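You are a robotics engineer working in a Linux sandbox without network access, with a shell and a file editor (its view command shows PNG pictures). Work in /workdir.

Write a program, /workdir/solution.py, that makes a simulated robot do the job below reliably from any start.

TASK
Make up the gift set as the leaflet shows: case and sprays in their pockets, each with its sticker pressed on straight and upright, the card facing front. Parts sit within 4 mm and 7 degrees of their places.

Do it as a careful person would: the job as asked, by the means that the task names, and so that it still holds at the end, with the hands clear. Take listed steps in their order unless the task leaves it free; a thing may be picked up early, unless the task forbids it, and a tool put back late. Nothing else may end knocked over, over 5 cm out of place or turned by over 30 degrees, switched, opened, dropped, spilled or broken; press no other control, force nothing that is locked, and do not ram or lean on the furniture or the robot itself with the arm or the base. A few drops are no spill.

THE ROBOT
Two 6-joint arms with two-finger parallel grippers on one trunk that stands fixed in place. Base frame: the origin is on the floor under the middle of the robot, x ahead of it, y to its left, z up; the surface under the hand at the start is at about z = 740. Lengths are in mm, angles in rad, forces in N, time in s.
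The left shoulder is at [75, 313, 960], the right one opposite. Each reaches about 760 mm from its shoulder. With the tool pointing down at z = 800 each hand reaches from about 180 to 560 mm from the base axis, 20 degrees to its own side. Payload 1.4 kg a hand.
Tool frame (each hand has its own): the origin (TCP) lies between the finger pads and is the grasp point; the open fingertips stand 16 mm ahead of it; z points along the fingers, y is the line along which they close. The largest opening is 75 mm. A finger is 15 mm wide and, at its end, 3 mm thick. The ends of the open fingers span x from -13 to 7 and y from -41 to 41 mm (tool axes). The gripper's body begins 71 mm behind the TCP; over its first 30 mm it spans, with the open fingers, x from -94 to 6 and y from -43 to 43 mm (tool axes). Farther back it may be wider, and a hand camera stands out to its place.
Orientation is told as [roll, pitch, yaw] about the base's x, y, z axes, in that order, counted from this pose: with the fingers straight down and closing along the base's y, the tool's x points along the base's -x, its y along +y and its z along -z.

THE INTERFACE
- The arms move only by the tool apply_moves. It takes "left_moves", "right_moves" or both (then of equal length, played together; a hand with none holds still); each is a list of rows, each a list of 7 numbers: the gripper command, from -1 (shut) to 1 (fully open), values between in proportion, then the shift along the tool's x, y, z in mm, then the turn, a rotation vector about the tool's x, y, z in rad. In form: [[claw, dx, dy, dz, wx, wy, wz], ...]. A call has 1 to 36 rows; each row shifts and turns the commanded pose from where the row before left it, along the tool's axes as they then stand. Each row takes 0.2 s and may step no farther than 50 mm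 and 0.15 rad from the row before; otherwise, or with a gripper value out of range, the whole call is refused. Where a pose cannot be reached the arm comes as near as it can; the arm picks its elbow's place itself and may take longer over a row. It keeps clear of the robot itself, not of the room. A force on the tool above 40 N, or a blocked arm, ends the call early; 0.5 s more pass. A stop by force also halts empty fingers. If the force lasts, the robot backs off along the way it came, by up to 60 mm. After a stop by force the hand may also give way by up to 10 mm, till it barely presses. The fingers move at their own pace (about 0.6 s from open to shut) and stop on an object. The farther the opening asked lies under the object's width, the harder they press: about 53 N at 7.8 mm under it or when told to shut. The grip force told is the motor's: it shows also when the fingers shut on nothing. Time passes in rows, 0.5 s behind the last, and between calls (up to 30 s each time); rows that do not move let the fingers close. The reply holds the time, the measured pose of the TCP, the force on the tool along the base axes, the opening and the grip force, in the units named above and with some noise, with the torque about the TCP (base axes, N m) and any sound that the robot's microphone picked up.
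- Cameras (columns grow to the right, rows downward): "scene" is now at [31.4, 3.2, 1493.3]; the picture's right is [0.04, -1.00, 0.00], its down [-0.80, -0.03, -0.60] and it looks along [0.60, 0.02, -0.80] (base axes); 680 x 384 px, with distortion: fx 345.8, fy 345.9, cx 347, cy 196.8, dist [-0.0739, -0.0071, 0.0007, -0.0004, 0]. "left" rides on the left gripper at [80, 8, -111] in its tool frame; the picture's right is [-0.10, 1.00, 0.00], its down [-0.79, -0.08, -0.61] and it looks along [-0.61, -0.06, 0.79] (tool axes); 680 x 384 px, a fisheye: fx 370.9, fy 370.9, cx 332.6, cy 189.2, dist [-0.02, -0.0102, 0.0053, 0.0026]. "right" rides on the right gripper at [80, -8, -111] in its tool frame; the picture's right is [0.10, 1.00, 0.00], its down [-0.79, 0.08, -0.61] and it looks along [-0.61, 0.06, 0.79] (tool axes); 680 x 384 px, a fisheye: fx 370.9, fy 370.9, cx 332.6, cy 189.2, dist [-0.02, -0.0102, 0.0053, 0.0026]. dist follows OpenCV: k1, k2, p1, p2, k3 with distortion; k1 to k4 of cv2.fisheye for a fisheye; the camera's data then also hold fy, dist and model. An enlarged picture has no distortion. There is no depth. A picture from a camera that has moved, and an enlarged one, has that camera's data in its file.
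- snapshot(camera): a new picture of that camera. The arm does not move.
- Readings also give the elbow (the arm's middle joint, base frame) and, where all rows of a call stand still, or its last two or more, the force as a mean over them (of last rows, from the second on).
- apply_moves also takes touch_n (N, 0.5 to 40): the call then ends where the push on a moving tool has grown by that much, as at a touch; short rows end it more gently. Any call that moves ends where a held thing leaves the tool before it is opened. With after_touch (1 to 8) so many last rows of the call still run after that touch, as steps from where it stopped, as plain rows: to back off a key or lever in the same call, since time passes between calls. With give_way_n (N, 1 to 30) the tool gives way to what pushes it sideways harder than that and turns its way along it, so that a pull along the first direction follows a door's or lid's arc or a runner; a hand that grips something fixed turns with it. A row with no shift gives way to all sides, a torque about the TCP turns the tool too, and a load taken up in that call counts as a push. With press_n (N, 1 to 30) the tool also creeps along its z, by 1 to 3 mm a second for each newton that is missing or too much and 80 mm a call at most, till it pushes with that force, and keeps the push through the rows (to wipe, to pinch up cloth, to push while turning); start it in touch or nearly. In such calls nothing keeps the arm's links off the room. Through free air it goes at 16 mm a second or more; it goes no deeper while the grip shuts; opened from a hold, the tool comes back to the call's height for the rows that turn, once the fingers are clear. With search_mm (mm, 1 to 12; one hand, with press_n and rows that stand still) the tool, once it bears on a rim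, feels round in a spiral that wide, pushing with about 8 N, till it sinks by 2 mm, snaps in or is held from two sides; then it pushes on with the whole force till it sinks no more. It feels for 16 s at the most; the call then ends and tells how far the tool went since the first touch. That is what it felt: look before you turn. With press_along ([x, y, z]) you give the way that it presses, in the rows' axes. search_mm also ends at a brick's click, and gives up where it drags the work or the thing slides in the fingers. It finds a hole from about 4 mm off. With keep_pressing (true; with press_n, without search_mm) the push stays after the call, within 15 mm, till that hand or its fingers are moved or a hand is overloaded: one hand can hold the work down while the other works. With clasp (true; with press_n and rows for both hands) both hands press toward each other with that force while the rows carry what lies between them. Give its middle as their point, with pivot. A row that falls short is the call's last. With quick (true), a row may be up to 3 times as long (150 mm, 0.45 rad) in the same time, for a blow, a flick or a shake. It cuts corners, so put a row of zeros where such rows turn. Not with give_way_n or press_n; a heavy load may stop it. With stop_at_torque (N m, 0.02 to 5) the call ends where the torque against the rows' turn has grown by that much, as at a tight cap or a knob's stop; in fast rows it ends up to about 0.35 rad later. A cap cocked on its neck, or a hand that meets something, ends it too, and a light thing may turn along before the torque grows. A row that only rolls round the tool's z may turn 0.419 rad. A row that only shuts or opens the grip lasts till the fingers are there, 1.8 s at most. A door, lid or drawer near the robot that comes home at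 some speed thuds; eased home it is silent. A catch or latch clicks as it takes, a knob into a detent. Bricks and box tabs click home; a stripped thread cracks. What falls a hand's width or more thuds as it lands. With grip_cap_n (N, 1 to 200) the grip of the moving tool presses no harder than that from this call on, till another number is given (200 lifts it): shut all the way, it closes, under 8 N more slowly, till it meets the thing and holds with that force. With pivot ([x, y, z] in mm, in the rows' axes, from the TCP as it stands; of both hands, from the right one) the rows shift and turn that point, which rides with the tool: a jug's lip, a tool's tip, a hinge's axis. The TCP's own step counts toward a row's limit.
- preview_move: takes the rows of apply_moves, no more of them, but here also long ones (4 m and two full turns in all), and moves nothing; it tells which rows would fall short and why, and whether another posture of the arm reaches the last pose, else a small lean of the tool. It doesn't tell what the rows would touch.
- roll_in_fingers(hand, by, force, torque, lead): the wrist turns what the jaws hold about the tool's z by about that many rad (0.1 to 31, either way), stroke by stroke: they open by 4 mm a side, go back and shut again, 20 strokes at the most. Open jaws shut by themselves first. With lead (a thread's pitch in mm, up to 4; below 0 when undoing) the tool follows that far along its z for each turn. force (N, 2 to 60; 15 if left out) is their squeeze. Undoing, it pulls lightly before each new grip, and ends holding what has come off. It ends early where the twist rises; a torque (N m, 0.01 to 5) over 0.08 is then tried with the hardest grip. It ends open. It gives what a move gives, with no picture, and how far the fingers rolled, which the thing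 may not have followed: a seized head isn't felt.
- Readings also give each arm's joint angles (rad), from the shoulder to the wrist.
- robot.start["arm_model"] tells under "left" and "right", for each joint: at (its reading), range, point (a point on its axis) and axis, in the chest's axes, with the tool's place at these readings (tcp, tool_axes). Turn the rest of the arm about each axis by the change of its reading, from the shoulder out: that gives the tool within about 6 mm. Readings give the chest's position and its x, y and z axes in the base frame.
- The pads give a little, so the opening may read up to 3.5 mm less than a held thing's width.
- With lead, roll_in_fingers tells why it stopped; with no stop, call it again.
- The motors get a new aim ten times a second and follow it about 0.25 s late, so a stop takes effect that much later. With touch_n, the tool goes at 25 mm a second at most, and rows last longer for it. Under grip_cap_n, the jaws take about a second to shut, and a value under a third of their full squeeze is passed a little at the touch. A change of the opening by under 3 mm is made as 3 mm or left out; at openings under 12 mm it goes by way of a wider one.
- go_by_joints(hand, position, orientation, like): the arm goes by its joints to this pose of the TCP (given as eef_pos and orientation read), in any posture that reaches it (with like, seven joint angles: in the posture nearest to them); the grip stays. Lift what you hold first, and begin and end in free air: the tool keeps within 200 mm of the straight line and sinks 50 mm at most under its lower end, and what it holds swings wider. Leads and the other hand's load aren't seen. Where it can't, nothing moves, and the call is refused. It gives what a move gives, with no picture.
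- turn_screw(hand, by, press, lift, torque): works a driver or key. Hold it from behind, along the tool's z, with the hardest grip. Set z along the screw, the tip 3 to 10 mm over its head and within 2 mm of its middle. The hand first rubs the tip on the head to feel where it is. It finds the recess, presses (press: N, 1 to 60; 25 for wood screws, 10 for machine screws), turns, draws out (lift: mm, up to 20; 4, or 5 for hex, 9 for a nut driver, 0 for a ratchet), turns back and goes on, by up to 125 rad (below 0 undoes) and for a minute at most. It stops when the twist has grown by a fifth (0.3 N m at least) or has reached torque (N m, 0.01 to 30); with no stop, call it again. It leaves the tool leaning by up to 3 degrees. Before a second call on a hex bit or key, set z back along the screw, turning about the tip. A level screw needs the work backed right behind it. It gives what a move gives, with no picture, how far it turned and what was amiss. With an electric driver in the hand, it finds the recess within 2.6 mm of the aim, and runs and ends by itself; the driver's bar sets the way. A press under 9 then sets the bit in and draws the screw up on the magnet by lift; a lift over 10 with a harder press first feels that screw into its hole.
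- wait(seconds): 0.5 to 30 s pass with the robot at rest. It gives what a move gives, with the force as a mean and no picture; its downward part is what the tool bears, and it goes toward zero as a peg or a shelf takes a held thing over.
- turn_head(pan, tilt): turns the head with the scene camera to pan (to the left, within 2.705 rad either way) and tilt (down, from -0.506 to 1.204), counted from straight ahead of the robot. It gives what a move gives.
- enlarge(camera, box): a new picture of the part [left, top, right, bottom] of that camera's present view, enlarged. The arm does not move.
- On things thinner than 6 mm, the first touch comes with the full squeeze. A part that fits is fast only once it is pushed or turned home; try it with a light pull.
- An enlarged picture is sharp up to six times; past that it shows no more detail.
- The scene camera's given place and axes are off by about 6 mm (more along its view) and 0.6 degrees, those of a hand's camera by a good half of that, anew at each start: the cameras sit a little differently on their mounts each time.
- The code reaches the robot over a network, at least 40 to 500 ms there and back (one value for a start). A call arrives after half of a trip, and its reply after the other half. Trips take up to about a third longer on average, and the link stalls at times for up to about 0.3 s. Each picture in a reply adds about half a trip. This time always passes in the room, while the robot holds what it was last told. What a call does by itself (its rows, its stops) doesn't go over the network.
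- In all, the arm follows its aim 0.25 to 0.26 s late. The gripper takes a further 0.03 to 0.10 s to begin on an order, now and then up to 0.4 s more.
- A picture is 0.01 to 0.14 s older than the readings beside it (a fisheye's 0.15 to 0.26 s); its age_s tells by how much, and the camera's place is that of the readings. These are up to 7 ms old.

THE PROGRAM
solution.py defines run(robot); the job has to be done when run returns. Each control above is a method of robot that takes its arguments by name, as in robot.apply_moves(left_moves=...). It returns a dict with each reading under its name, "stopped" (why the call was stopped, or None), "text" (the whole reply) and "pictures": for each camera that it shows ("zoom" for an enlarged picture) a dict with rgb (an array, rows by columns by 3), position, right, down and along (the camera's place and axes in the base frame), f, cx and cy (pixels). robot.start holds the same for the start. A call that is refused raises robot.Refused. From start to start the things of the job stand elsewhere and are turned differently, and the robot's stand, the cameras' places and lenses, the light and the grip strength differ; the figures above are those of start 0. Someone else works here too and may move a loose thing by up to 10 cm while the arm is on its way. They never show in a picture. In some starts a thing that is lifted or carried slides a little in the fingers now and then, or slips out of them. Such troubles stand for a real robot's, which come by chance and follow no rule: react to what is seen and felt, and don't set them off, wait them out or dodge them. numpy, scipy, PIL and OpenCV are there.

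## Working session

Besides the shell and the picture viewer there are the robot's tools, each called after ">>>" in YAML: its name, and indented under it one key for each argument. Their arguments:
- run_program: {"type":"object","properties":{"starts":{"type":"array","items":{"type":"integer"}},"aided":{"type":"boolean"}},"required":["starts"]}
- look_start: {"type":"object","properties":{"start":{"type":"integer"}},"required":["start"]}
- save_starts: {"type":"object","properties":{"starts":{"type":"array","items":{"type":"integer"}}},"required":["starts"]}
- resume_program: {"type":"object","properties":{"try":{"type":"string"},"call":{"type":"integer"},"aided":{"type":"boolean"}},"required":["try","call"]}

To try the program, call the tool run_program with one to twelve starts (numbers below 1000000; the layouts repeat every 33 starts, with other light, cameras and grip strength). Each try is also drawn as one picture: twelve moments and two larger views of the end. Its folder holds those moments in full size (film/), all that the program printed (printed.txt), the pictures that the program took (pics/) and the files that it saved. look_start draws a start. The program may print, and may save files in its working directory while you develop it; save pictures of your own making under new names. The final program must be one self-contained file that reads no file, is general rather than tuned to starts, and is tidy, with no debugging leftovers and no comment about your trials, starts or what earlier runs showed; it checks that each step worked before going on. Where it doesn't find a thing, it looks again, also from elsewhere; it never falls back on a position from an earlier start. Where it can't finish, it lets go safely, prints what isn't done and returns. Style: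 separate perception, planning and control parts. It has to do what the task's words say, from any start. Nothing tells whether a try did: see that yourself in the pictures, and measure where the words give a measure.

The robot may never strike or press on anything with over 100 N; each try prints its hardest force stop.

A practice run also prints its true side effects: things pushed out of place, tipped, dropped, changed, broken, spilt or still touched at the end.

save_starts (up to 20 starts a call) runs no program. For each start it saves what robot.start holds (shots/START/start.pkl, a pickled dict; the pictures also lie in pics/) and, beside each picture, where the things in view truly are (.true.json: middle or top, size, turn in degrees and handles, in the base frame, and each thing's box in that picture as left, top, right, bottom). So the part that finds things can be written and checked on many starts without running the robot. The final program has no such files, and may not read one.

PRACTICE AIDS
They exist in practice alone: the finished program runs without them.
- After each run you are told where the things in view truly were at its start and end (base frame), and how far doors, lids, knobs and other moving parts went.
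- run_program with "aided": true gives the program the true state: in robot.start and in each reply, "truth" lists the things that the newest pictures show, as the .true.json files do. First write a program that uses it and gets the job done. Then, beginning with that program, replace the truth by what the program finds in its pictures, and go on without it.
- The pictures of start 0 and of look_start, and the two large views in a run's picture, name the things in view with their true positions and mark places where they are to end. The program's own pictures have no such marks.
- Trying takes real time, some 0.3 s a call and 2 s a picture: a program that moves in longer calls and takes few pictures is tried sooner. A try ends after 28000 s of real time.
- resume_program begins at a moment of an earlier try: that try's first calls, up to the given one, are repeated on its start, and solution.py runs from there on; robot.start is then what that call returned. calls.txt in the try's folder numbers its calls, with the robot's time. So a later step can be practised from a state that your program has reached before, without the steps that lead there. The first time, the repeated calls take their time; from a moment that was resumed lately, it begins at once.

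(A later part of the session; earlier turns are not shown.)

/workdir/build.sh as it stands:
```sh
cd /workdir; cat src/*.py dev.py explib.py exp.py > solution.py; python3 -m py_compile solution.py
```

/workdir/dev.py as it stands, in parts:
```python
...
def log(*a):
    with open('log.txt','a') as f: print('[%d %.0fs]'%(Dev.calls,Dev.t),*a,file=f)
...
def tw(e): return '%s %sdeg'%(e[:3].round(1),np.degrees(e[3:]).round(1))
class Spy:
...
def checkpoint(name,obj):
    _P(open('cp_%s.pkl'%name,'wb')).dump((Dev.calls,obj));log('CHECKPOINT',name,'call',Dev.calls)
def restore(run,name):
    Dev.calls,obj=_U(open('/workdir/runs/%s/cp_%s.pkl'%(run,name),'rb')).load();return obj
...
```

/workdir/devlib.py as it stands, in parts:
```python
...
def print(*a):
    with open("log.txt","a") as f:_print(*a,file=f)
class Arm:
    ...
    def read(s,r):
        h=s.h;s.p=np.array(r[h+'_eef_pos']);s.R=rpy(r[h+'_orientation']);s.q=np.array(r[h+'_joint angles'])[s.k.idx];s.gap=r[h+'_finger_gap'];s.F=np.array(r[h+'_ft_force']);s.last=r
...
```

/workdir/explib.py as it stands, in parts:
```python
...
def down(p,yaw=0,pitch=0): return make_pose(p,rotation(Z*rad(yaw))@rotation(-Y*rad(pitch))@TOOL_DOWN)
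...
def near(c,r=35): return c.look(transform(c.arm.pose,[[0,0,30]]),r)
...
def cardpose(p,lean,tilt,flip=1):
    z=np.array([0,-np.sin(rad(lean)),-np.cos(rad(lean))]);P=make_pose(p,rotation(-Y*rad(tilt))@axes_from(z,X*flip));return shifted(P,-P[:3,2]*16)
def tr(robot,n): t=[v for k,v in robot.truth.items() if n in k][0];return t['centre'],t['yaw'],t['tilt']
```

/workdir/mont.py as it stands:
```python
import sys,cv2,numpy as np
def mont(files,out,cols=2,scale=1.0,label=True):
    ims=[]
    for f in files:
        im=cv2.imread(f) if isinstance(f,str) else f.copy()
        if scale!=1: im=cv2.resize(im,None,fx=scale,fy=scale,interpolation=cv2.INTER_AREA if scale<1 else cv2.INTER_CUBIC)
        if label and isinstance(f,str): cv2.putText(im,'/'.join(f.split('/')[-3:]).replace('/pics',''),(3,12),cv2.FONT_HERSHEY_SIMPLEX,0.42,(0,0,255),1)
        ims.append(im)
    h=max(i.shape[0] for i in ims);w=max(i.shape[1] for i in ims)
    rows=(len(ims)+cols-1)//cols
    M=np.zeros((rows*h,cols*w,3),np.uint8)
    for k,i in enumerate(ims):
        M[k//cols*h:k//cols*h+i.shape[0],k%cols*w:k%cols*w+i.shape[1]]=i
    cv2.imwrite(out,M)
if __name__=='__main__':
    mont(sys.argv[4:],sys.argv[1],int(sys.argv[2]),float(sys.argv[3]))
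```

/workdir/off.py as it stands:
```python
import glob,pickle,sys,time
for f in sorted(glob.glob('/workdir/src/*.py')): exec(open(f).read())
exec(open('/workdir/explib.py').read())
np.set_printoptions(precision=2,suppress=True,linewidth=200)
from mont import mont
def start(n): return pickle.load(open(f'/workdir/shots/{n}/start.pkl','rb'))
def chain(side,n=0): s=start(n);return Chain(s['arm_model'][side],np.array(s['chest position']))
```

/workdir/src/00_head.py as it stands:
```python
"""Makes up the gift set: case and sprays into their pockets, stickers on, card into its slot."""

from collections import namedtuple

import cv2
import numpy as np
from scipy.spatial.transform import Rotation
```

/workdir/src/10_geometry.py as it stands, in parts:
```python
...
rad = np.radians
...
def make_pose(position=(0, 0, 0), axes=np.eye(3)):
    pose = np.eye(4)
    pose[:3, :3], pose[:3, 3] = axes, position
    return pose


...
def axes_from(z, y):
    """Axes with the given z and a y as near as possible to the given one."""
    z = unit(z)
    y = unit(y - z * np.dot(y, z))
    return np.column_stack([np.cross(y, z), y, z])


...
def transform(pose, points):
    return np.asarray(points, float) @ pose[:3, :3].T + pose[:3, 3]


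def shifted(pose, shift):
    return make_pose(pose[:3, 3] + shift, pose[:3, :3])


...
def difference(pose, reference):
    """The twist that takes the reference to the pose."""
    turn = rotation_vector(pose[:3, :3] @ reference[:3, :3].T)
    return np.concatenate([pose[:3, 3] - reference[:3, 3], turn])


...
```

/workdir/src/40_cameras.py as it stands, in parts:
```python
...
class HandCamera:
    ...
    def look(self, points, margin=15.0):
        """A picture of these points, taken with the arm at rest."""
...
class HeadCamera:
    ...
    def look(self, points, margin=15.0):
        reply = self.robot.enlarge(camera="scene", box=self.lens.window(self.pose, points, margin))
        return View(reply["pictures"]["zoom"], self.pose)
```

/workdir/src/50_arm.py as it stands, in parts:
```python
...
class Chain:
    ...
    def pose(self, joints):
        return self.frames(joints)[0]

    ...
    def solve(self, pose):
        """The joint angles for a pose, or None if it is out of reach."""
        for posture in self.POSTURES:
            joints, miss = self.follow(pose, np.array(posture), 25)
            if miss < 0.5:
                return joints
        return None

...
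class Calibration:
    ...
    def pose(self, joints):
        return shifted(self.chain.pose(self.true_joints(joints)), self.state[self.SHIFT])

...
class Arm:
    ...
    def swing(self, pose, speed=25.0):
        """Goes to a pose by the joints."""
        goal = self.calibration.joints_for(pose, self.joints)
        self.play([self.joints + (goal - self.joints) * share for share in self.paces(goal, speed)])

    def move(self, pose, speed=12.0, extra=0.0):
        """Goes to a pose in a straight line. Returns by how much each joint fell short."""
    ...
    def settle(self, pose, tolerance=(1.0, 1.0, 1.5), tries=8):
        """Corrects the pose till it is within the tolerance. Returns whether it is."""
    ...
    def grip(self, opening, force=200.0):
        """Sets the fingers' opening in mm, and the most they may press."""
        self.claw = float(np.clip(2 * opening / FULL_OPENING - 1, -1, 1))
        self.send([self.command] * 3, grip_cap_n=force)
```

```bash
cd /workdir; cat runs/018_start13/log.txt | grep -v "view \| fit" ; cut -c1-120 runs/018_start13/moves.txt | tail -32; python3 showf.py 018 5 0.5 v26-39
```

```text
[28 44s] at grasp [-1.1  0.3  0.2] [0.1 0.4 0. ]deg [-7.1  1.   0.4]
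[29 45s] gap 54.9 [-1.1  0.3  0.3] [0.1 0.4 0. ]deg
[30 47s] [489. 193. 828.] rpy[0. 0. 2.]
[34 52s] truth [487.   4. 790.] rpy[0. 0. 0.] believed [487.2   4.7 791.4] rpy[ 0.   0.3 -0. ]
[35 54s] [ 0.4 -0.1  0.6]
[36 56s] down [-0.3 -0.3  1.8] [0.  0.1 0. ]deg [ 2.5 -2.6  5.8]
[37 56s] truth [487.   4. 774.] rpy[0. 0. 0.] believed [487.4   4.4 775.5] rpy[-0.1  0.1 -0. ]
[40 61s] truth [487.   4. 774.] rpy[0. 0. 0.]
[53 80s] at grasp [0.7 0.3 0.4] [-0.  -0.1  0. ]deg [5.2 0.3 0.4]
[54 82s] gap 33.2 [-0.6  0.1 -0.1] [-0.   0.1  0. ]deg
[55 84s] [498.7 354.5 833. ] rpy[ 0.  0. -5.]
[59 90s] truth [488.   87.5 793. ] rpy[0. 0. 0.] believed [488.1  88.1 794.2] rpy[0.1 0.5 0.2]
[65 96s] [-3.2  2.4 -1.3]
[66 99s] down [-1.1 -0.   3.5] [-0.  -0.  -0.1]deg [0.6 0.  4.6]
[67 99s] truth [487.   86.5 777. ] rpy[0. 0. 0.] believed [487.1  87.1 780.6] rpy[ 0.  -0.  -0.3]
[70 103s] truth [487.   86.5 777. ] rpy[0. 0. 0.]
[83 120s] at grasp [-0.8  0.1 -0.4] [-0.   0.2  0.1]deg [-1.   0.6  1.2]
[84 122s] gap 33.2 [1.1 0.2 0.2] [-0.  -0.2  0. ]deg
[85 124s] [491.5 275.5 832. ] rpy[0. 0. 4.]
[89 131s] truth [484.  -74.5 788. ] rpy[0. 0. 0.] believed [487.3 -74.5 792.5] rpy[0.4 0.3 0.1]
[91 133s] [ 2.2 -2.3  0.2]
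[92 136s] down [ 1.8 -1.   4. ] [-0.2 -0.4  0. ]deg [ 4.9 -6.2  5.8]
[93 136s] truth [487.  -78.5 777. ] rpy[0. 0. 0.] believed [490.4 -78.  780.9] rpy[-0.1 -0.5 -0. ]
[96 140s] truth [487.  -78.5 777. ] rpy[0. 0. 0.]
[99 148s] CHECKPOINT parts call 99
[104 163s] CHECKPOINT overcard call 104
[107 163s] ([627.0, 290.0, 811.0], -90.0, 3) [616.42 336.23 894.15] [-3.1 -0.2  0.7] 24.0
[112 169s] ([627.0, 290.0, 811.0], -90.0, 3) [629.3  329.23 861.85] [ 0.3  0.3 -0.2] 24.0
[117 173s] ([628.0, 290.0, 811.0], -90.0, 3) [625.74 328.78 862.3 ] [-0.6  0.3  0.9] 4.4
[121 176s] ([626.0, 290.0, 811.0], -90.0, 5) [622.02 329.41 863.4 ] [ 2.7  0.4 -1. ] 4.1
[125 178s] ([625.0, 290.0, 811.0], -90.0, 6) [619.4  329.78 864.69] [ 1.6  0.2 -3.8] 3.6
[128 182s] ([623.0, 290.0, 812.0], -90.0, 7) [616.99 329.54 867.71] [ 7.7  0.9 -5.5] 3.1
[131 184s] ([621.0, 290.0, 813.0], -90.0, 10) [612.7  329.51 868.01] [ 6.6  0.6 -4.8] 1.5
[131 184s] CHECKPOINT card call 131
60 l settle to [470.4  87.  807.7] len 1.7 err [-0.   1.3 -2.4] [0.  0.1 0.2]deg F [ 2.8 -0.9 -3. ] gap 33.2
61 l settle to [470.4  87.  807.7] len 2.7 err [-2.7  0.8 -1.8] [ 0.3  0.6 -0.1]deg F [-0.6  0.8 -2.7] gap 33.2
62 l settle to [470.4  87.  807.7] len 3.3 err [ 1.  -1.1 -0. ] [-0.2 -0.3 -0.1]deg F [ 1.  -0.4 -2.4] gap 33.2
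63 l settle to [470.4  87.  807.7] len 1.5 err [-2.   0.5 -0.4] [ 0.2  0.4 -0.1]deg F [-6.2  3.3 -1.2] gap 33.2
64 l settle to [470.4  87.  807.7] len 2.1 err [ 0.7 -1.  -0.2] [-0.1 -0.2 -0.1]deg F [-2.7  1.7 -0.9] gap 33.2
65 l settle to [470.4  87.  807.7] len 1.3 err [-0.  -0.6 -0.2] [-0.  -0.1 -0.1]deg F [-3.2  2.4 -1.3] gap 33.2
66 l run to [470.4  87.  787.7] len 19.8 err [-1.1 -0.   7.5] [-0.  -0.  -0.1]deg F [0.6 0.  4.6] gap 33.2
69 l run to [470.4  87.  831.7] len 37.9 err [-1.2  0.4 -1.9] [ 0.1  0.2 -0.3]deg F [-3.9  1.4 -2.3] gap 46.1
71 l run to [470.4  87.  881.7] len 52.0 err [-1.   0.1 -1.4] [ 0.1  0.2 -0. ]deg F [-1.3  0.7 -2.8] gap 46.1
74 l run to [475.1 275.1 829.1] len 40.6 err [-0.6 -0.9 -1. ] [-0.3  0.1 -0.2]deg F [ 4.  -1.4  1.5] gap 56.1
76 l run to [475.1 275.1 819.1] len 8.4 err [-1.6  0.8 -1.4] [0.2 0.2 0.1]deg F [ 0.5 -0.2  1.8] gap 56.1
78 l settle to [475.1 275.1 819.1] len 2.4 err [-1.7 -0.5 -1.4] [-0.2  0.3 -0.2]deg F [-2.8  0.8 -1.7] gap 56.1
79 l settle to [475.1 275.1 819.1] len 2.3 err [-1.3  1.2 -1.1] [0.3 0.2 0.1]deg F [-1.5  0.5 -0.5] gap 56.1
80 l settle to [475.1 275.1 819.1] len 2.0 err [-0.9 -0.1 -0.6] [-0.1  0.1 -0.1]deg F [-0.4  1.  -3.3] gap 56.1
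81 l run to [475.1 275.1 779.1] len 39.4 err [-0.7  0.7 -0.9] [ 0.1 -0.1  0. ]deg F [2.2 0.  2.6] gap 56.1
82 l settle to [475.1 275.1 779.1] len 1.3 err [-1.1  0.1 -0.5] [-0.1  0.3  0. ]deg F [ 1.8  0.4 -1.5] gap 56.1
83 l settle to [475.1 275.1 779.1] len 1.2 err [-0.8  0.1 -0.4] [-0.   0.2  0.1]deg F [-1.   0.6  1.2] gap 56.1
85 l run to [475.1 275.1 849.1] len 69.8 err [-1.9  0.5 -3. ] [ 0.1  0.3 -0.1]deg F [-0.6  0.8 -3.6] gap 33.2
88 l run to [467.6 -77.  811.1] len 33.7 err [-1.4  2.1 -3. ] [0.4 0.4 0.1]deg F [ 3.1 -3.6  1.4] gap 33.0
90 l settle to [467.6 -77.  807.1] len 2.4 err [1.  0.4 0.1] [-0.1 -0.1  0.1]deg F [ 1.8 -1.4  0. ] gap 33.0
91 l settle to [467.6 -77.  807.1] len 1.1 err [-0.5  0.4 -0.1] [ 0.1  0.2 -0. ]deg F [ 2.2 -2.3  0.2] gap 33.0
92 l run to [467.6 -77.  787.1] len 19.9 err [ 1.8 -1.   8. ] [-0.2 -0.4  0. ]deg F [ 4.9 -6.2  5.8] gap 33.0
95 l run to [467.6 -77.  831.1] len 39.8 err [-0.4  1.4 -2.8] [0.4 0.3 0.1]deg F [-5.4  5.8 -2.9] gap 45.9
97 l run to [467.6 -77.  881.1] len 53.0 err [-0.8  1.6 -2.3] [0.2 0.2 0.1]deg F [-1.7  3.3 -2.2] gap 45.9
103 l run to [605.  355.3 926.2] len 88.3 err [-1.1  1.9 -0. ] [ 0.6 -0.   0.2]deg F [-8.6 -3.7 -2.3] gap 24.0
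104 l settle to [612.  348.3 906.2] len 23.3 err [-0.6 -1.7  0.3] [0.  0.1 0.1]deg F [-3.1 -0.2  0.7] gap 24.0
108 l run to [625.  340.3 873.2] len 35.5 err [-2.4 -0.7 -2.1] [0.1 0.6 0.1]deg F [0.9 1.5 0.4] gap 24.0
109 l settle to [625.  340.3 873.2] len 3.3 err [-0.4 -0.5 -1.4] [ 0.2 -0.  -0.2]deg F [-1.  -0.6  0.2] gap 24.0
110 l settle to [625.  340.3 873.2] len 1.6 err [-0.7 -0.9  0.4] [-0.1  0.3 -0. ]deg F [ 0.3  0.3 -0.2] gap 24.0
118 l run to [622.6 340.3 881.2] len 7.9 err [-5.6 -1.4 -6.3] [-0.4  1.6  0.1]deg F [ 2.7  0.4 -1. ] gap 4.1
122 l run to [620.2 340.3 889.2] len 14.8 err [ -4.7  -0.4 -12.4] [-0.3  2.   0.3]deg F [ 1.6  0.2 -3.8] gap 3.6
126 l run to [616.  340.3 903.2] len 27.2 err [ -3.6  -0.8 -24.8] [-0.2  2.5 -0. ]deg F [ 7.7  0.9 -5.5] gap 3.1
```

View /workdir/pics/a.png

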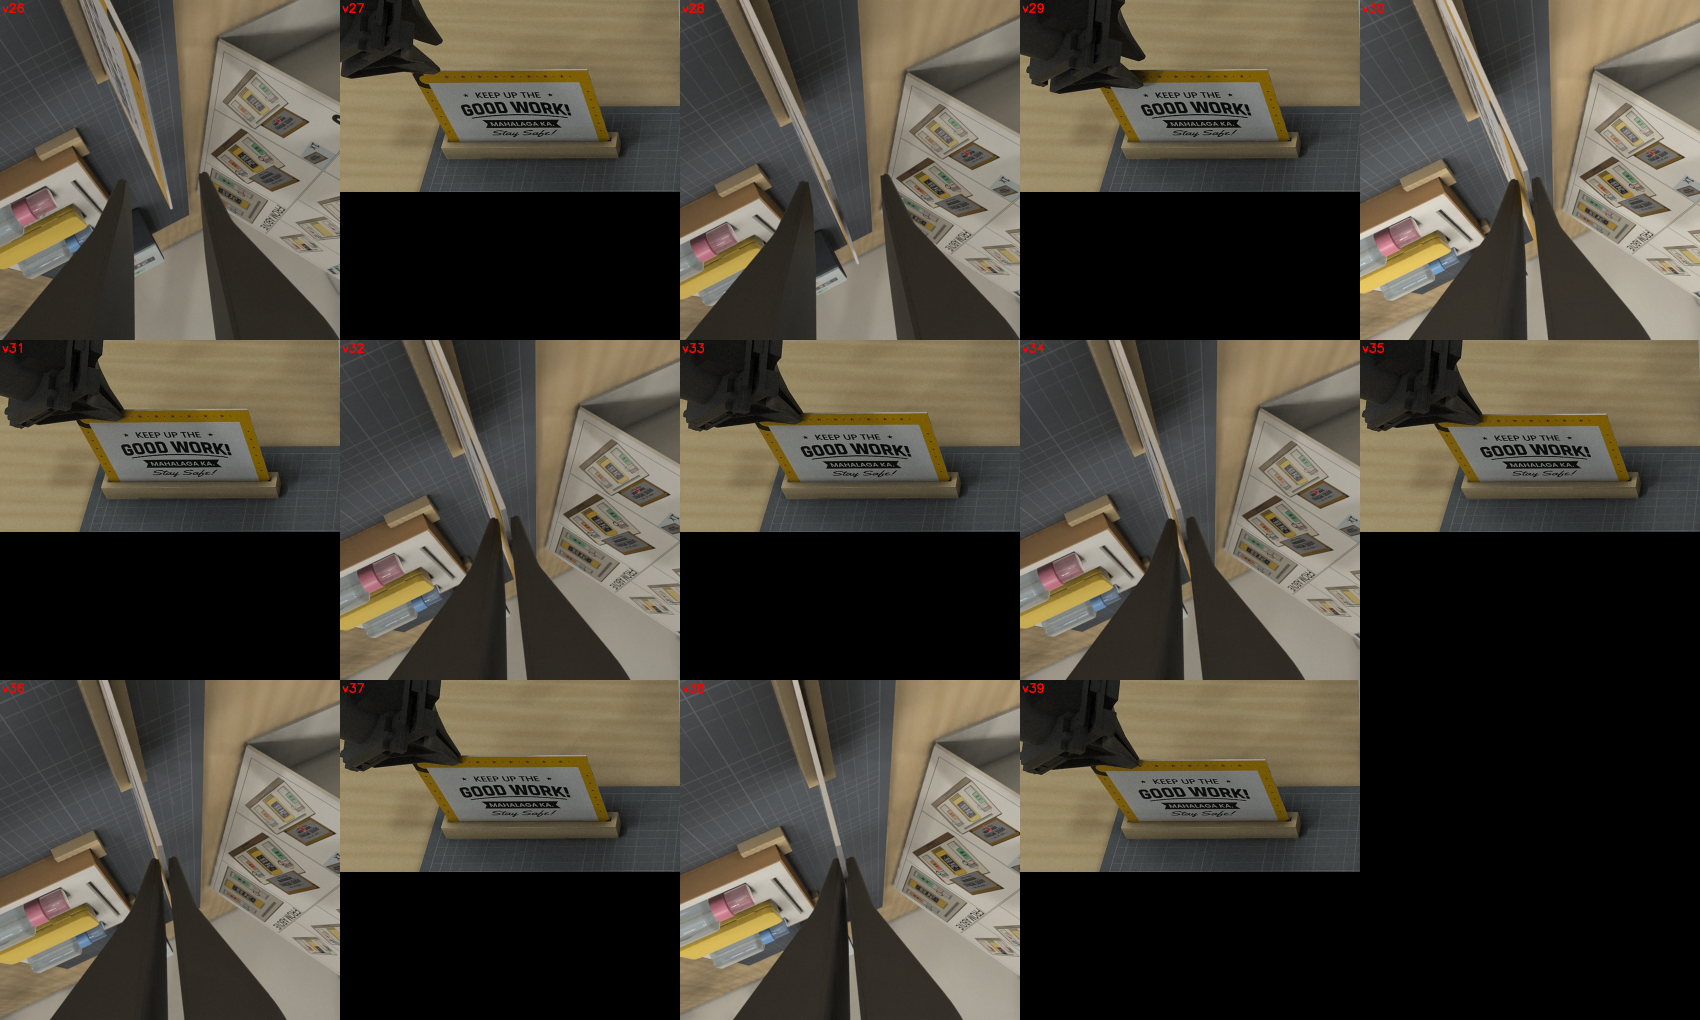

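```bash
cd /workdir; cat > exp.py <<'E'
def run(robot):
    robot=Spy(robot);L,R,CL,CR,H,done=restore('018_start13','overcard')
    def obs(): near(CL,60);CR.look([[620,290,830]],100);log(tr(robot,'card'),transform(L.pose,[0,0,16]),L.force,L.gap)
    R.swing(make_pose([430,60,870],axes_from([.5,.75,.15],[.7,-.7,0])))
    G=cardpose([632,330,861],40,24);L.move(G,6);L.settle(G,(1.5,1.5,1.5));obs()
    L.grip(0,5);L.grip(0,5);obs()
    L.settle(shifted(G,[2,0,0]),(1.5,1.5,3),2);obs()
    for d in (8,16,30):
        L.move(shifted(G,[3,0,d]),4);obs()
    L.grip(0);obs()
    checkpoint('card',(L,R,CL,CR,H,done))
E
python3 - <<'E'
exec(open('/workdir/off.py').read())
C=chain('right')
for p,y,pi in (([450,100,880],50,45),([450,100,880],50,55),([430,60,880],50,50),([430,60,880],45,60)): print(C.solve(down(p,y,pi)))
E
sed -i 's/make_pose(\[430,60,870\],axes_from(\[.5,.75,.15\],\[.7,-.7,0\]))/down([450,100,880],50,45)/' exp.py; sh build.sh
```

```text
[ 0.78  0.67  1.49  0.2   1.51 -0.06]
[ 0.78  0.6   1.73 -0.14  1.49 -0.05]
[ 0.75  0.48  1.85 -0.06  1.48 -0.08]
[ 0.77  0.45  2.05 -0.4   1.56 -0.01]
```

>>> resume_program:
  try: "018_start13"
  call: 104
  aided: true

```text
start 13: the program crashed; ended at 187 s after 26 calls; force stops 0; side effects: none; picture: runs/019_start13/film.png
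truly, at the start (base frame, mm): yellow mask case middle [490.0, 192.0, 759.0], turned -88.0 degrees; pink pocket spray middle [499.0, 347.0, 765.0], turned -95.0 degrees; blue pocket spray middle [496.0, 269.0, 765.0], turned -86.0 degrees; navy sticker middle [556.0, -260.0, 814.0], turned -90.0 degrees; green sticker middle [543.0, -320.0, 814.0], turned -90.0 degrees; orange sticker middle [543.0, -200.0, 814.0], turned -90.0 degrees; yellow greeting card middle [628.0, 290.0, 811.0], turned -90.0 degrees; pen pot middle [-15.0, 630.0, 799.0], turned 180.0 degrees; sticker peel block middle [572.0, -260.0, 781.0], turned -90.0 degrees
truly, at the end (base frame, mm): yellow mask case middle [487.0, 4.0, 774.0], turned -90.0 degrees; pink pocket spray middle [487.0, 79.0, 777.0], turned -90.0 degrees; blue pocket spray middle [487.0, -86.0, 777.0], turned -90.0 degrees; navy sticker middle [556.0, -260.0, 814.0], turned -90.0 degrees; green sticker middle [543.0, -320.0, 814.0], turned -90.0 degrees; orange sticker middle [543.0, -200.0, 814.0], turned -90.0 degrees; yellow greeting card middle [621.0, 304.0, 767.0], turned -91.0 degrees; gift box middle [500.0, 5.0, 760.0], turned -90.0 degrees; gift set board middle [545.0, 5.0, 753.0], turned -90.0 degrees; sticker peel block middle [572.0, -260.0, 781.0], turned -90.0 degrees; gift set leaflet middle [815.0, -66.0, 873.0], turned -93.0 degrees
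Traceback (most recent call last):
  File "solution.py", line 761, in run
    L.move(shifted(G,[3,0,d]),4);obs()
    ~~~~~~^^^^^^^^^^^^^^^^^^^^^^
  File "solution.py", line 723, in _move2
    p0=s.pose;r=_move(s,pose,speed,extra);by=sys._getframe(1).f_code.co_name
                ~~~~~^^^^^^^^^^^^^^^^^^^^
  File "solution.py", line 659, in move
    self.play([self.chain.follow(displaced(begin, twist * share), start + (goal - start) * share, 6)[0]
    ~~~~~~~~~^^^^^^^^^^^^^^^^^^^^^^^^^^^^^^^^^^^^^^^^^^^^^^^^^^^^^^^^^^^^^^^^^^^^^^^^^^^^^^^^^^^^^^^^^^
  File "solution.py", line 639, in play
    self.send(commands)
    ~~~~~~~~~^^^^^^^^^^
  File "solution.py", line 630, in send
    raise Trouble(f"the {self.side} arm was stopped: {reply['stopped']}")
<run_path>.Trouble: the left arm was stopped: stopped in row 6 (left hand): the held thing left the tool; the commanded pose is now the measured one
```

```bash
cd /workdir; cat runs/019_start13/log.txt | grep -v "view \| fit" ; python3 showf.py 019 5 0.5 v3,4,6,7,8,9,10,11,12,14
```

```text
[111 170s] ([627.0, 290.0, 811.0], -90.0, 3) [630.86 329.84 860.78] [-8.1 -2.9  0.9] 24.0
[116 175s] ([630.0, 290.0, 811.0], -90.0, 1) [629.95 330.04 859.98] [-8.1 -2.5 -0.8] 6.5
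[121 178s] ([632.0, 290.0, 811.0], -90.0, 1) [634.1  329.71 860.46] [7.5 2.6 2.7] 7.0
[126 181s] ([626.0, 290.0, 812.0], -90.0, 4) [623.79 328.56 862.75] [-14.3  -4.1  -2.5] 3.9
[129 184s] ([629.0, 290.0, 822.0], -90.0, 2) [628.53 329.29 874.52] [-0.9  0.4 -2.1] 5.1
[130 187s] STOPPED apply_moves stopped in row 6 (left hand): the held thing left the tool; the commanded pose is now the measured one
[130 187s] TEXT ['stopped in row 6 (left hand): the held thing left the tool; the commanded pose is now the measured one'][ WARN:0@0.514] global loadsave.cpp:275 findDecoder imread_('/workdir/runs/019_start13/v011.png'): can't open/read file: check file path/integrity
[ WARN:0@0.514] global loadsave.cpp:275 findDecoder imread_('/workdir/runs/019_start13/v012.png'): can't open/read file: check file path/integrity
[ WARN:0@0.514] global loadsave.cpp:275 findDecoder imread_('/workdir/runs/019_start13/v014.png'): can't open/read file: check file path/integrity
Traceback (most recent call last):
  File "/workdir/showf.py", line 36, in <module>
    mont(ims,'/workdir/pics/a.png',int(sys.argv[2]),float(sys.argv[3]))
    ~~~~^^^^^^^^^^^^^^^^^^^^^^^^^^^^^^^^^^^^^^^^^^^^^^^^^^^^^^^^^^^^^^^
  File "/workdir/mont.py", line 5, in mont
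    im=cv2.imread(f) if isinstance(f,str) else f.copy()
                                               ^^^^^^
AttributeError: 'NoneType' object has no attribute 'copy'
```

View /workdir/pics/a.png

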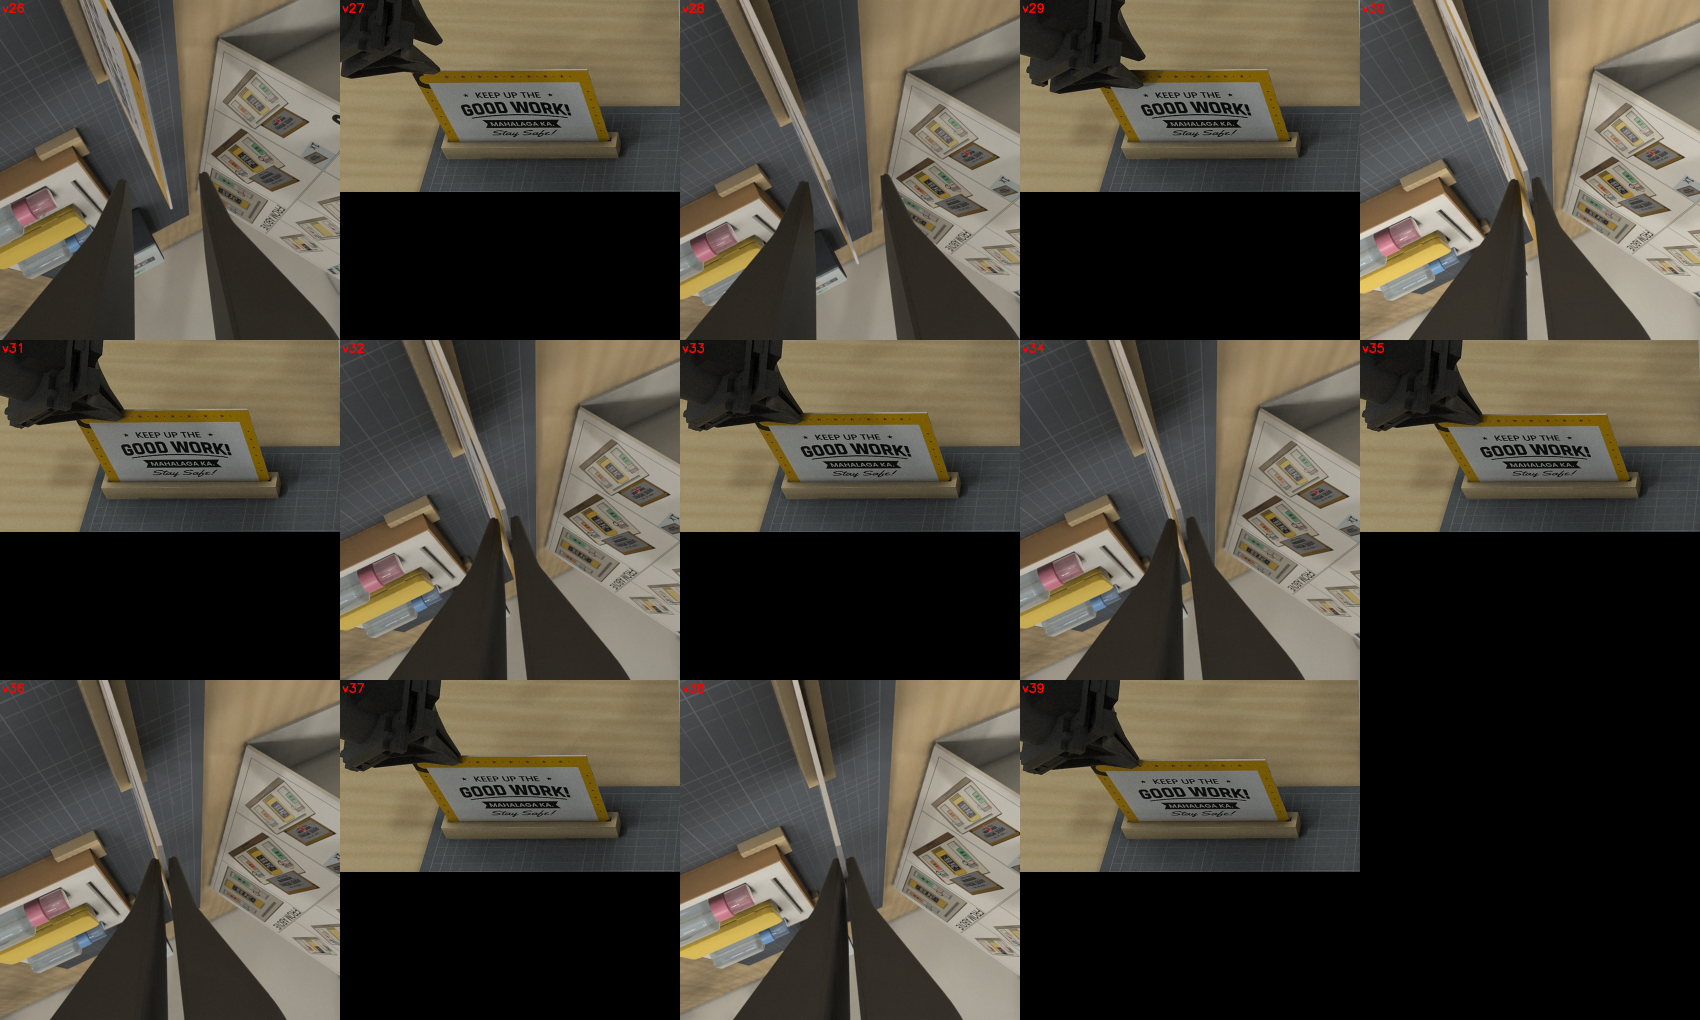

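```bash
cd /workdir; ls runs/019_start13/film; python3 - <<'E'
import glob
from mont import mont
r='/workdir/runs/019_start13/'
mont([r+'v%03d.png'%n for n in (3,4,8,9,10)]+sorted(glob.glob(r+'film/*'))[-1:],'/workdir/pics/a.png',3,0.75)
E
```

```text
00_0s.png
01_17s.png
02_36s.png
03_47s.png
04_63s.png
05_75s.png
06_93s.png
07_105s.png
08_129s.png
09_148s.png
10_177s.png
11_187s.png
```

View /workdir/pics/a.png

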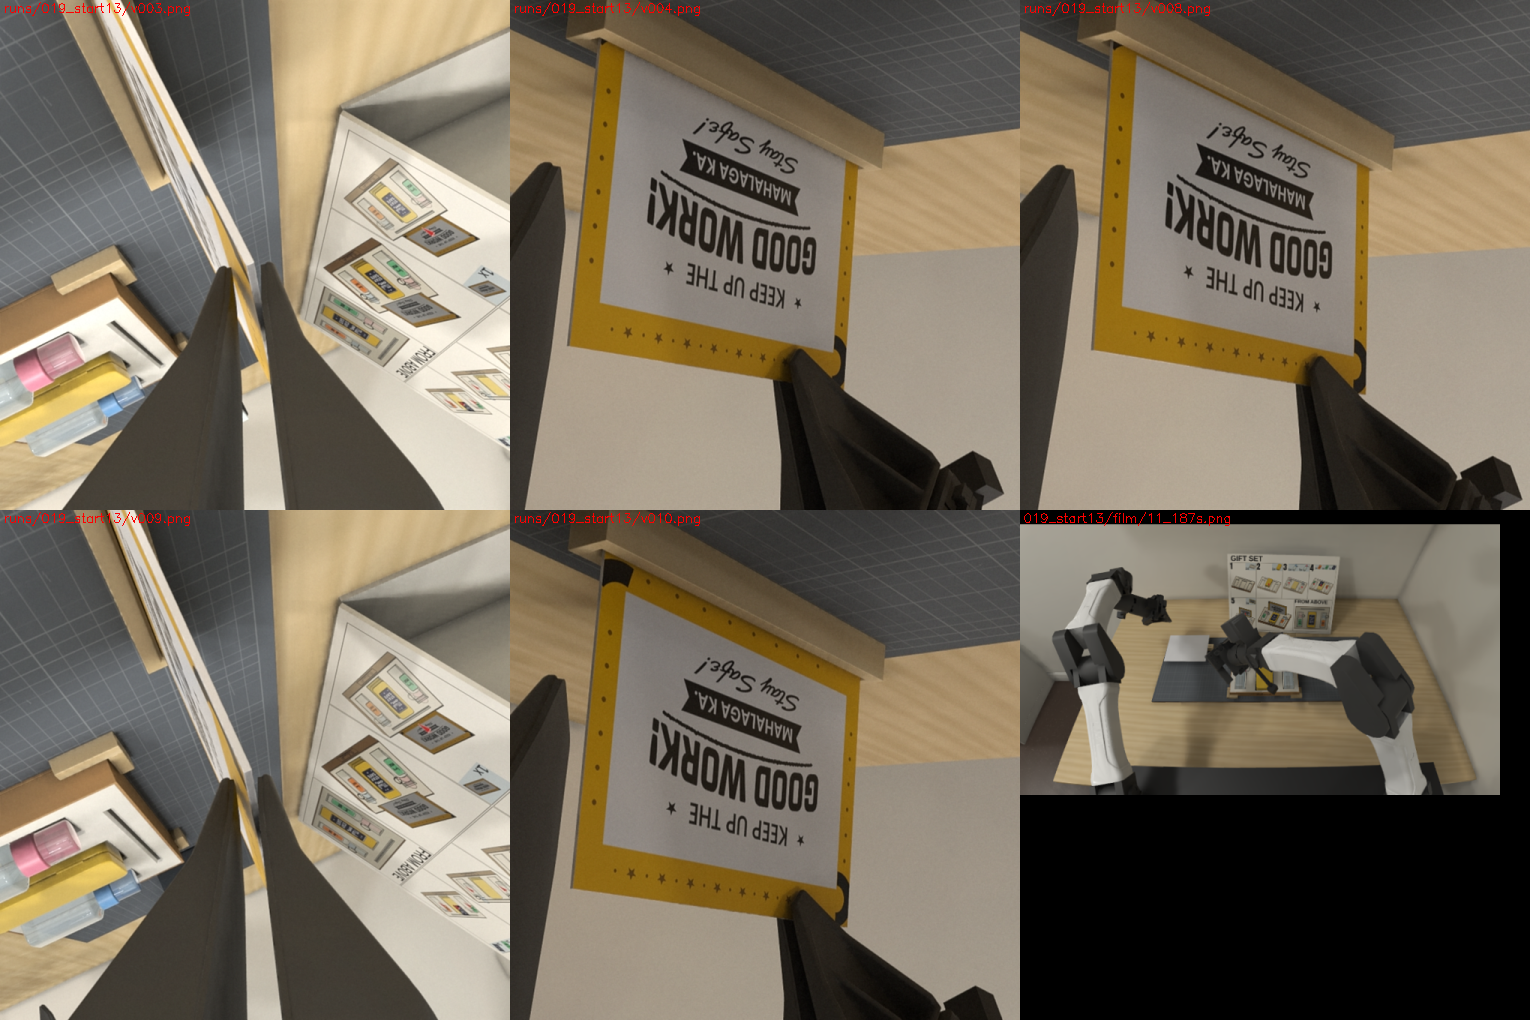

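```bash
cd /workdir
cat > exp.py <<'E'
def run(robot):
    robot=Spy(robot);L,R,CL,CR,H,done=restore('018_start13','overcard')
    def obs(): near(CL,60);CR.look([[620,290,830]],100);log(tr(robot,'card'),transform(L.pose,[0,0,16]),L.force,L.gap)
    R.swing(down([450,100,880],50,45))
    lean=30
    def cp(h,phi,tau): return cardpose([630-113*np.sin(rad(phi)),345,750+h+113*np.cos(rad(phi))],lean,tau)
    L.move(cp(30,2,20));L.settle(cp(25,2,20),(2,2,2))
    G=cp(0,1,20);L.move(G,6);L.settle(G,(1.5,1.5,1.));obs()
    L.grip(0,6);L.grip(0,6);obs()
    for k in ((0,-1,20),(6,-1,20),(11,1,20),(12,6,16),(12.5,10,11)):
        L.settle(cp(*k),(3,2,1.2),4);log(k,tw(difference(L.pose,cp(*k))));obs()
    L.grip(0);obs()
    L.move(cp(40,10,10),5);obs()
    checkpoint('card',(L,R,CL,CR,H,done))
E
sh build.sh
```

```text
(no output)
```

>>> resume_program:
  try: "018_start13"
  call: 104
  aided: true

```text
start 13: the program crashed; ended at 206 s after 42 calls; force stops 0; side effects: gift card is still touched; picture: runs/020_start13/film.png
truly, at the start (base frame, mm): yellow mask case middle [490.0, 192.0, 759.0], turned -88.0 degrees; pink pocket spray middle [499.0, 347.0, 765.0], turned -95.0 degrees; blue pocket spray middle [496.0, 269.0, 765.0], turned -86.0 degrees; navy sticker middle [556.0, -260.0, 814.0], turned -90.0 degrees; green sticker middle [543.0, -320.0, 814.0], turned -90.0 degrees; orange sticker middle [543.0, -200.0, 814.0], turned -90.0 degrees; yellow greeting card middle [628.0, 290.0, 811.0], turned -90.0 degrees; pen pot middle [-15.0, 630.0, 799.0], turned 180.0 degrees; sticker peel block middle [572.0, -260.0, 781.0], turned -90.0 degrees
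truly, at the end (base frame, mm): yellow mask case middle [487.0, 4.0, 774.0], turned -90.0 degrees; pink pocket spray middle [487.0, 79.0, 777.0], turned -90.0 degrees; blue pocket spray middle [487.0, -86.0, 777.0], turned -90.0 degrees; navy sticker middle [556.0, -260.0, 814.0], turned -90.0 degrees; yellow greeting card middle [623.0, 290.0, 818.0], turned -90.0 degrees; gift box middle [500.0, 5.0, 760.0], turned -90.0 degrees; gift set board middle [545.0, 5.0, 753.0], turned -90.0 degrees; sticker peel block middle [572.0, -260.0, 781.0], turned -90.0 degrees; gift set leaflet middle [815.0, -66.0, 873.0], turned -93.0 degrees
Traceback (most recent call last):
  File "solution.py", line 763, in run
    L.settle(cp(*k),(3,2,1.2),4);log(k,tw(difference(L.pose,cp(*k))));obs()
    ~~~~~~~~^^^^^^^^^^^^^^^^^^^^
  File "solution.py", line 674, in settle
    extra = np.clip(extra + 0.3 * self.move(pose, 5.0, extra), -0.015, 0.015)
                                  ~~~~~~~~~^^^^^^^^^^^^^^^^^^
  File "solution.py", line 723, in _move2
    p0=s.pose;r=_move(s,pose,speed,extra);by=sys._getframe(1).f_code.co_name
                ~~~~~^^^^^^^^^^^^^^^^^^^^
  File "solution.py", line 656, in move
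    goal = self.calibration.joints_for(pose, self.joints)
  File "solution.py", line 543, in joints_for
    raise Trouble("a pose is out of reach")
<run_path>.Trouble: a pose is out of reach
```

```bash
cd /workdir; cat runs/020_start13/log.txt | grep -v "view \| fit" ; cut -c1-130 runs/020_start13/moves.txt | tail -22
```

```text
[121 181s] ([627.0, 290.0, 811.0], -90.0, 3) [627.32 344.94 863.8 ] [-7.5 -1.5 -1.6] 24.0
[125 186s] ([625.0, 290.0, 811.0], -90.0, 5) [621.14 343.8  862.79] [-4.9 -1.2  0.6] 2.9
[128 190s] (0, -1, 20) [-2.7 -0.  -0.4] [-0.1  0.4  0.1]deg
[130 190s] ([630.0, 290.0, 811.0], -90.0, 1) [629.28 345.07 862.49] [-11.9  -2.3  -1. ] 3.9
[134 196s] (6, -1, 20) [-1.5 -0.5 -0. ] [-0.   0.4  0.1]deg
[136 196s] ([630.0, 290.0, 816.0], -90.0, 1) [630.85 344.8  868.81] [5.2 1.9 1.8] 3.7
[138 199s] (11, 1, 20) [-0.9  0.4  1.1] [0.  0.2 0. ]deg
[140 199s] ([628.0, 290.0, 822.0], -90.0, 2) [627.22 345.78 875.6 ] [ 1.9 -0.5 -1.8] 3.6
[144 206s] (12, 6, 16) [-1.4 -0.6 -1.8] [-0.2  0.4 -0.1]deg
[146 206s] ([623.0, 290.0, 818.0], -90.0, 7) [617.02 344.41 873.22] [-3.5 -1.1 -1.4] 2.2
110 l settle to [621.3 353.  901. ] len 5.1 err [ 0.  -0.6 -0.3] [-0.1 -0.1  0.1]deg F [-0.8 -0.4 -1.5] gap 24.0
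111 l run to [623.3 353.  876. ] len 24.7 err [-1.8 -0.5 -2.6] [-0.1  0.4 -0.1]deg F [-5.3 -0.8 -0.4] gap 24.0
112 l settle to [623.3 353.  876. ] len 3.1 err [ 0.6 -0.1  2.1] [ 0.  -0.2 -0.1]deg F [-5.4 -2.2 -0.3] gap 24.0
113 l settle to [623.3 353.  876. ] len 2.2 err [1.  0.  0.9] [ 0.  -0.2  0. ]deg F [4.4 1.  1.7] gap 24.0
114 l settle to [623.3 353.  876. ] len 1.3 err [-4.2 -1.  -7.9] [-0.2  1.1  0. ]deg F [7.9 2.7 0.4] gap 24.0
115 l settle to [623.3 353.  876. ] len 9.0 err [-1.1 -0.4 -1.9] [-0.1  0.3  0.1]deg F [ 0.   0.5 -0.2] gap 24.0
116 l settle to [623.3 353.  876. ] len 2.3 err [ 0.1 -0.2  1.1] [ 0.1 -0.1 -0.3]deg F [-5.  -0.4 -1. ] gap 24.0
117 l settle to [623.3 353.  876. ] len 1.1 err [ 0.1 -0.1 -1.1] [-0.1  0.   0.1]deg F [7.2 1.5 1.4] gap 24.0
118 l settle to [623.3 353.  876. ] len 1.1 err [-0.9 -0.3  0.3] [-0.   0.2 -0.1]deg F [-7.5 -1.5 -1.6] gap 24.0
126 l settle to [627.2 353.  876. ] len 10.5 err [-3.3 -0.1  0.1] [-0.4  1.1  0.4]deg F [-8.6 -1.6 -0.3] gap 3.7
127 l settle to [627.2 353.  876. ] len 3.3 err [-2.4  0.1  0.9] [-0.1  0.3  0.1]deg F [14.4  4.8  2.2] gap 3.9
128 l settle to [627.2 353.  876. ] len 2.5 err [-2.7 -0.  -0.4] [-0.1  0.4  0.1]deg F [-11.9  -2.3  -1. ] gap 3.9
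131 l settle to [627.2 353.  882. ] len 7.0 err [-5.5 -0.4 -5.5] [-0.3  1.2  0.2]deg F [-6.2 -0.8  0.7] gap 3.6
132 l settle to [627.2 353.  882. ] len 7.8 err [-4.9 -0.5 -3.1] [-0.3  1.3  0.1]deg F [-11.8  -1.4  -1.8] gap 3.6
133 l settle to [627.2 353.  882. ] len 5.8 err [-0.8 -0.4  3.5] [-0.   0.2  0.1]deg F [-2.3  0.2 -0.9] gap 4.1
134 l settle to [627.2 353.  882. ] len 3.6 err [-1.5 -0.5 -0. ] [-0.   0.4  0.1]deg F [5.2 1.9 1.8] gap 3.7
137 l settle to [623.3 353.  887. ] len 5.9 err [-4.8 -1.4 -6.7] [-0.2  1.5  0.1]deg F [ 2.2 -0.3 -0.4] gap 3.2
138 l settle to [623.3 353.  887. ] len 8.4 err [-0.9  0.4  1.1] [0.  0.2 0. ]deg F [ 1.9 -0.5 -1.8] gap 3.6
141 l settle to [614.4 353.  887.7] len 8.2 err [-2.1 -0.4 -1. ] [0.2 0.7 0.2]deg F [-3.5 -0.5 -0.7] gap 2.0
142 l settle to [614.4 353.  887.7] len 2.3 err [-1.   0.3 -4.1] [0.1 0.4 0.2]deg F [-9.4 -3.1 -2.5] gap 2.2
143 l settle to [614.4 353.  887.7] len 4.2 err [-2.3  0.  -4.3] [0.  0.7 0.1]deg F [-10.9  -3.1  -4.4] gap 2.0
144 l settle to [614.4 353.  887.7] len 4.9 err [-1.4 -0.6 -1.8] [-0.2  0.4 -0.1]deg F [-3.5 -1.1 -1.4] gap 2.2
```

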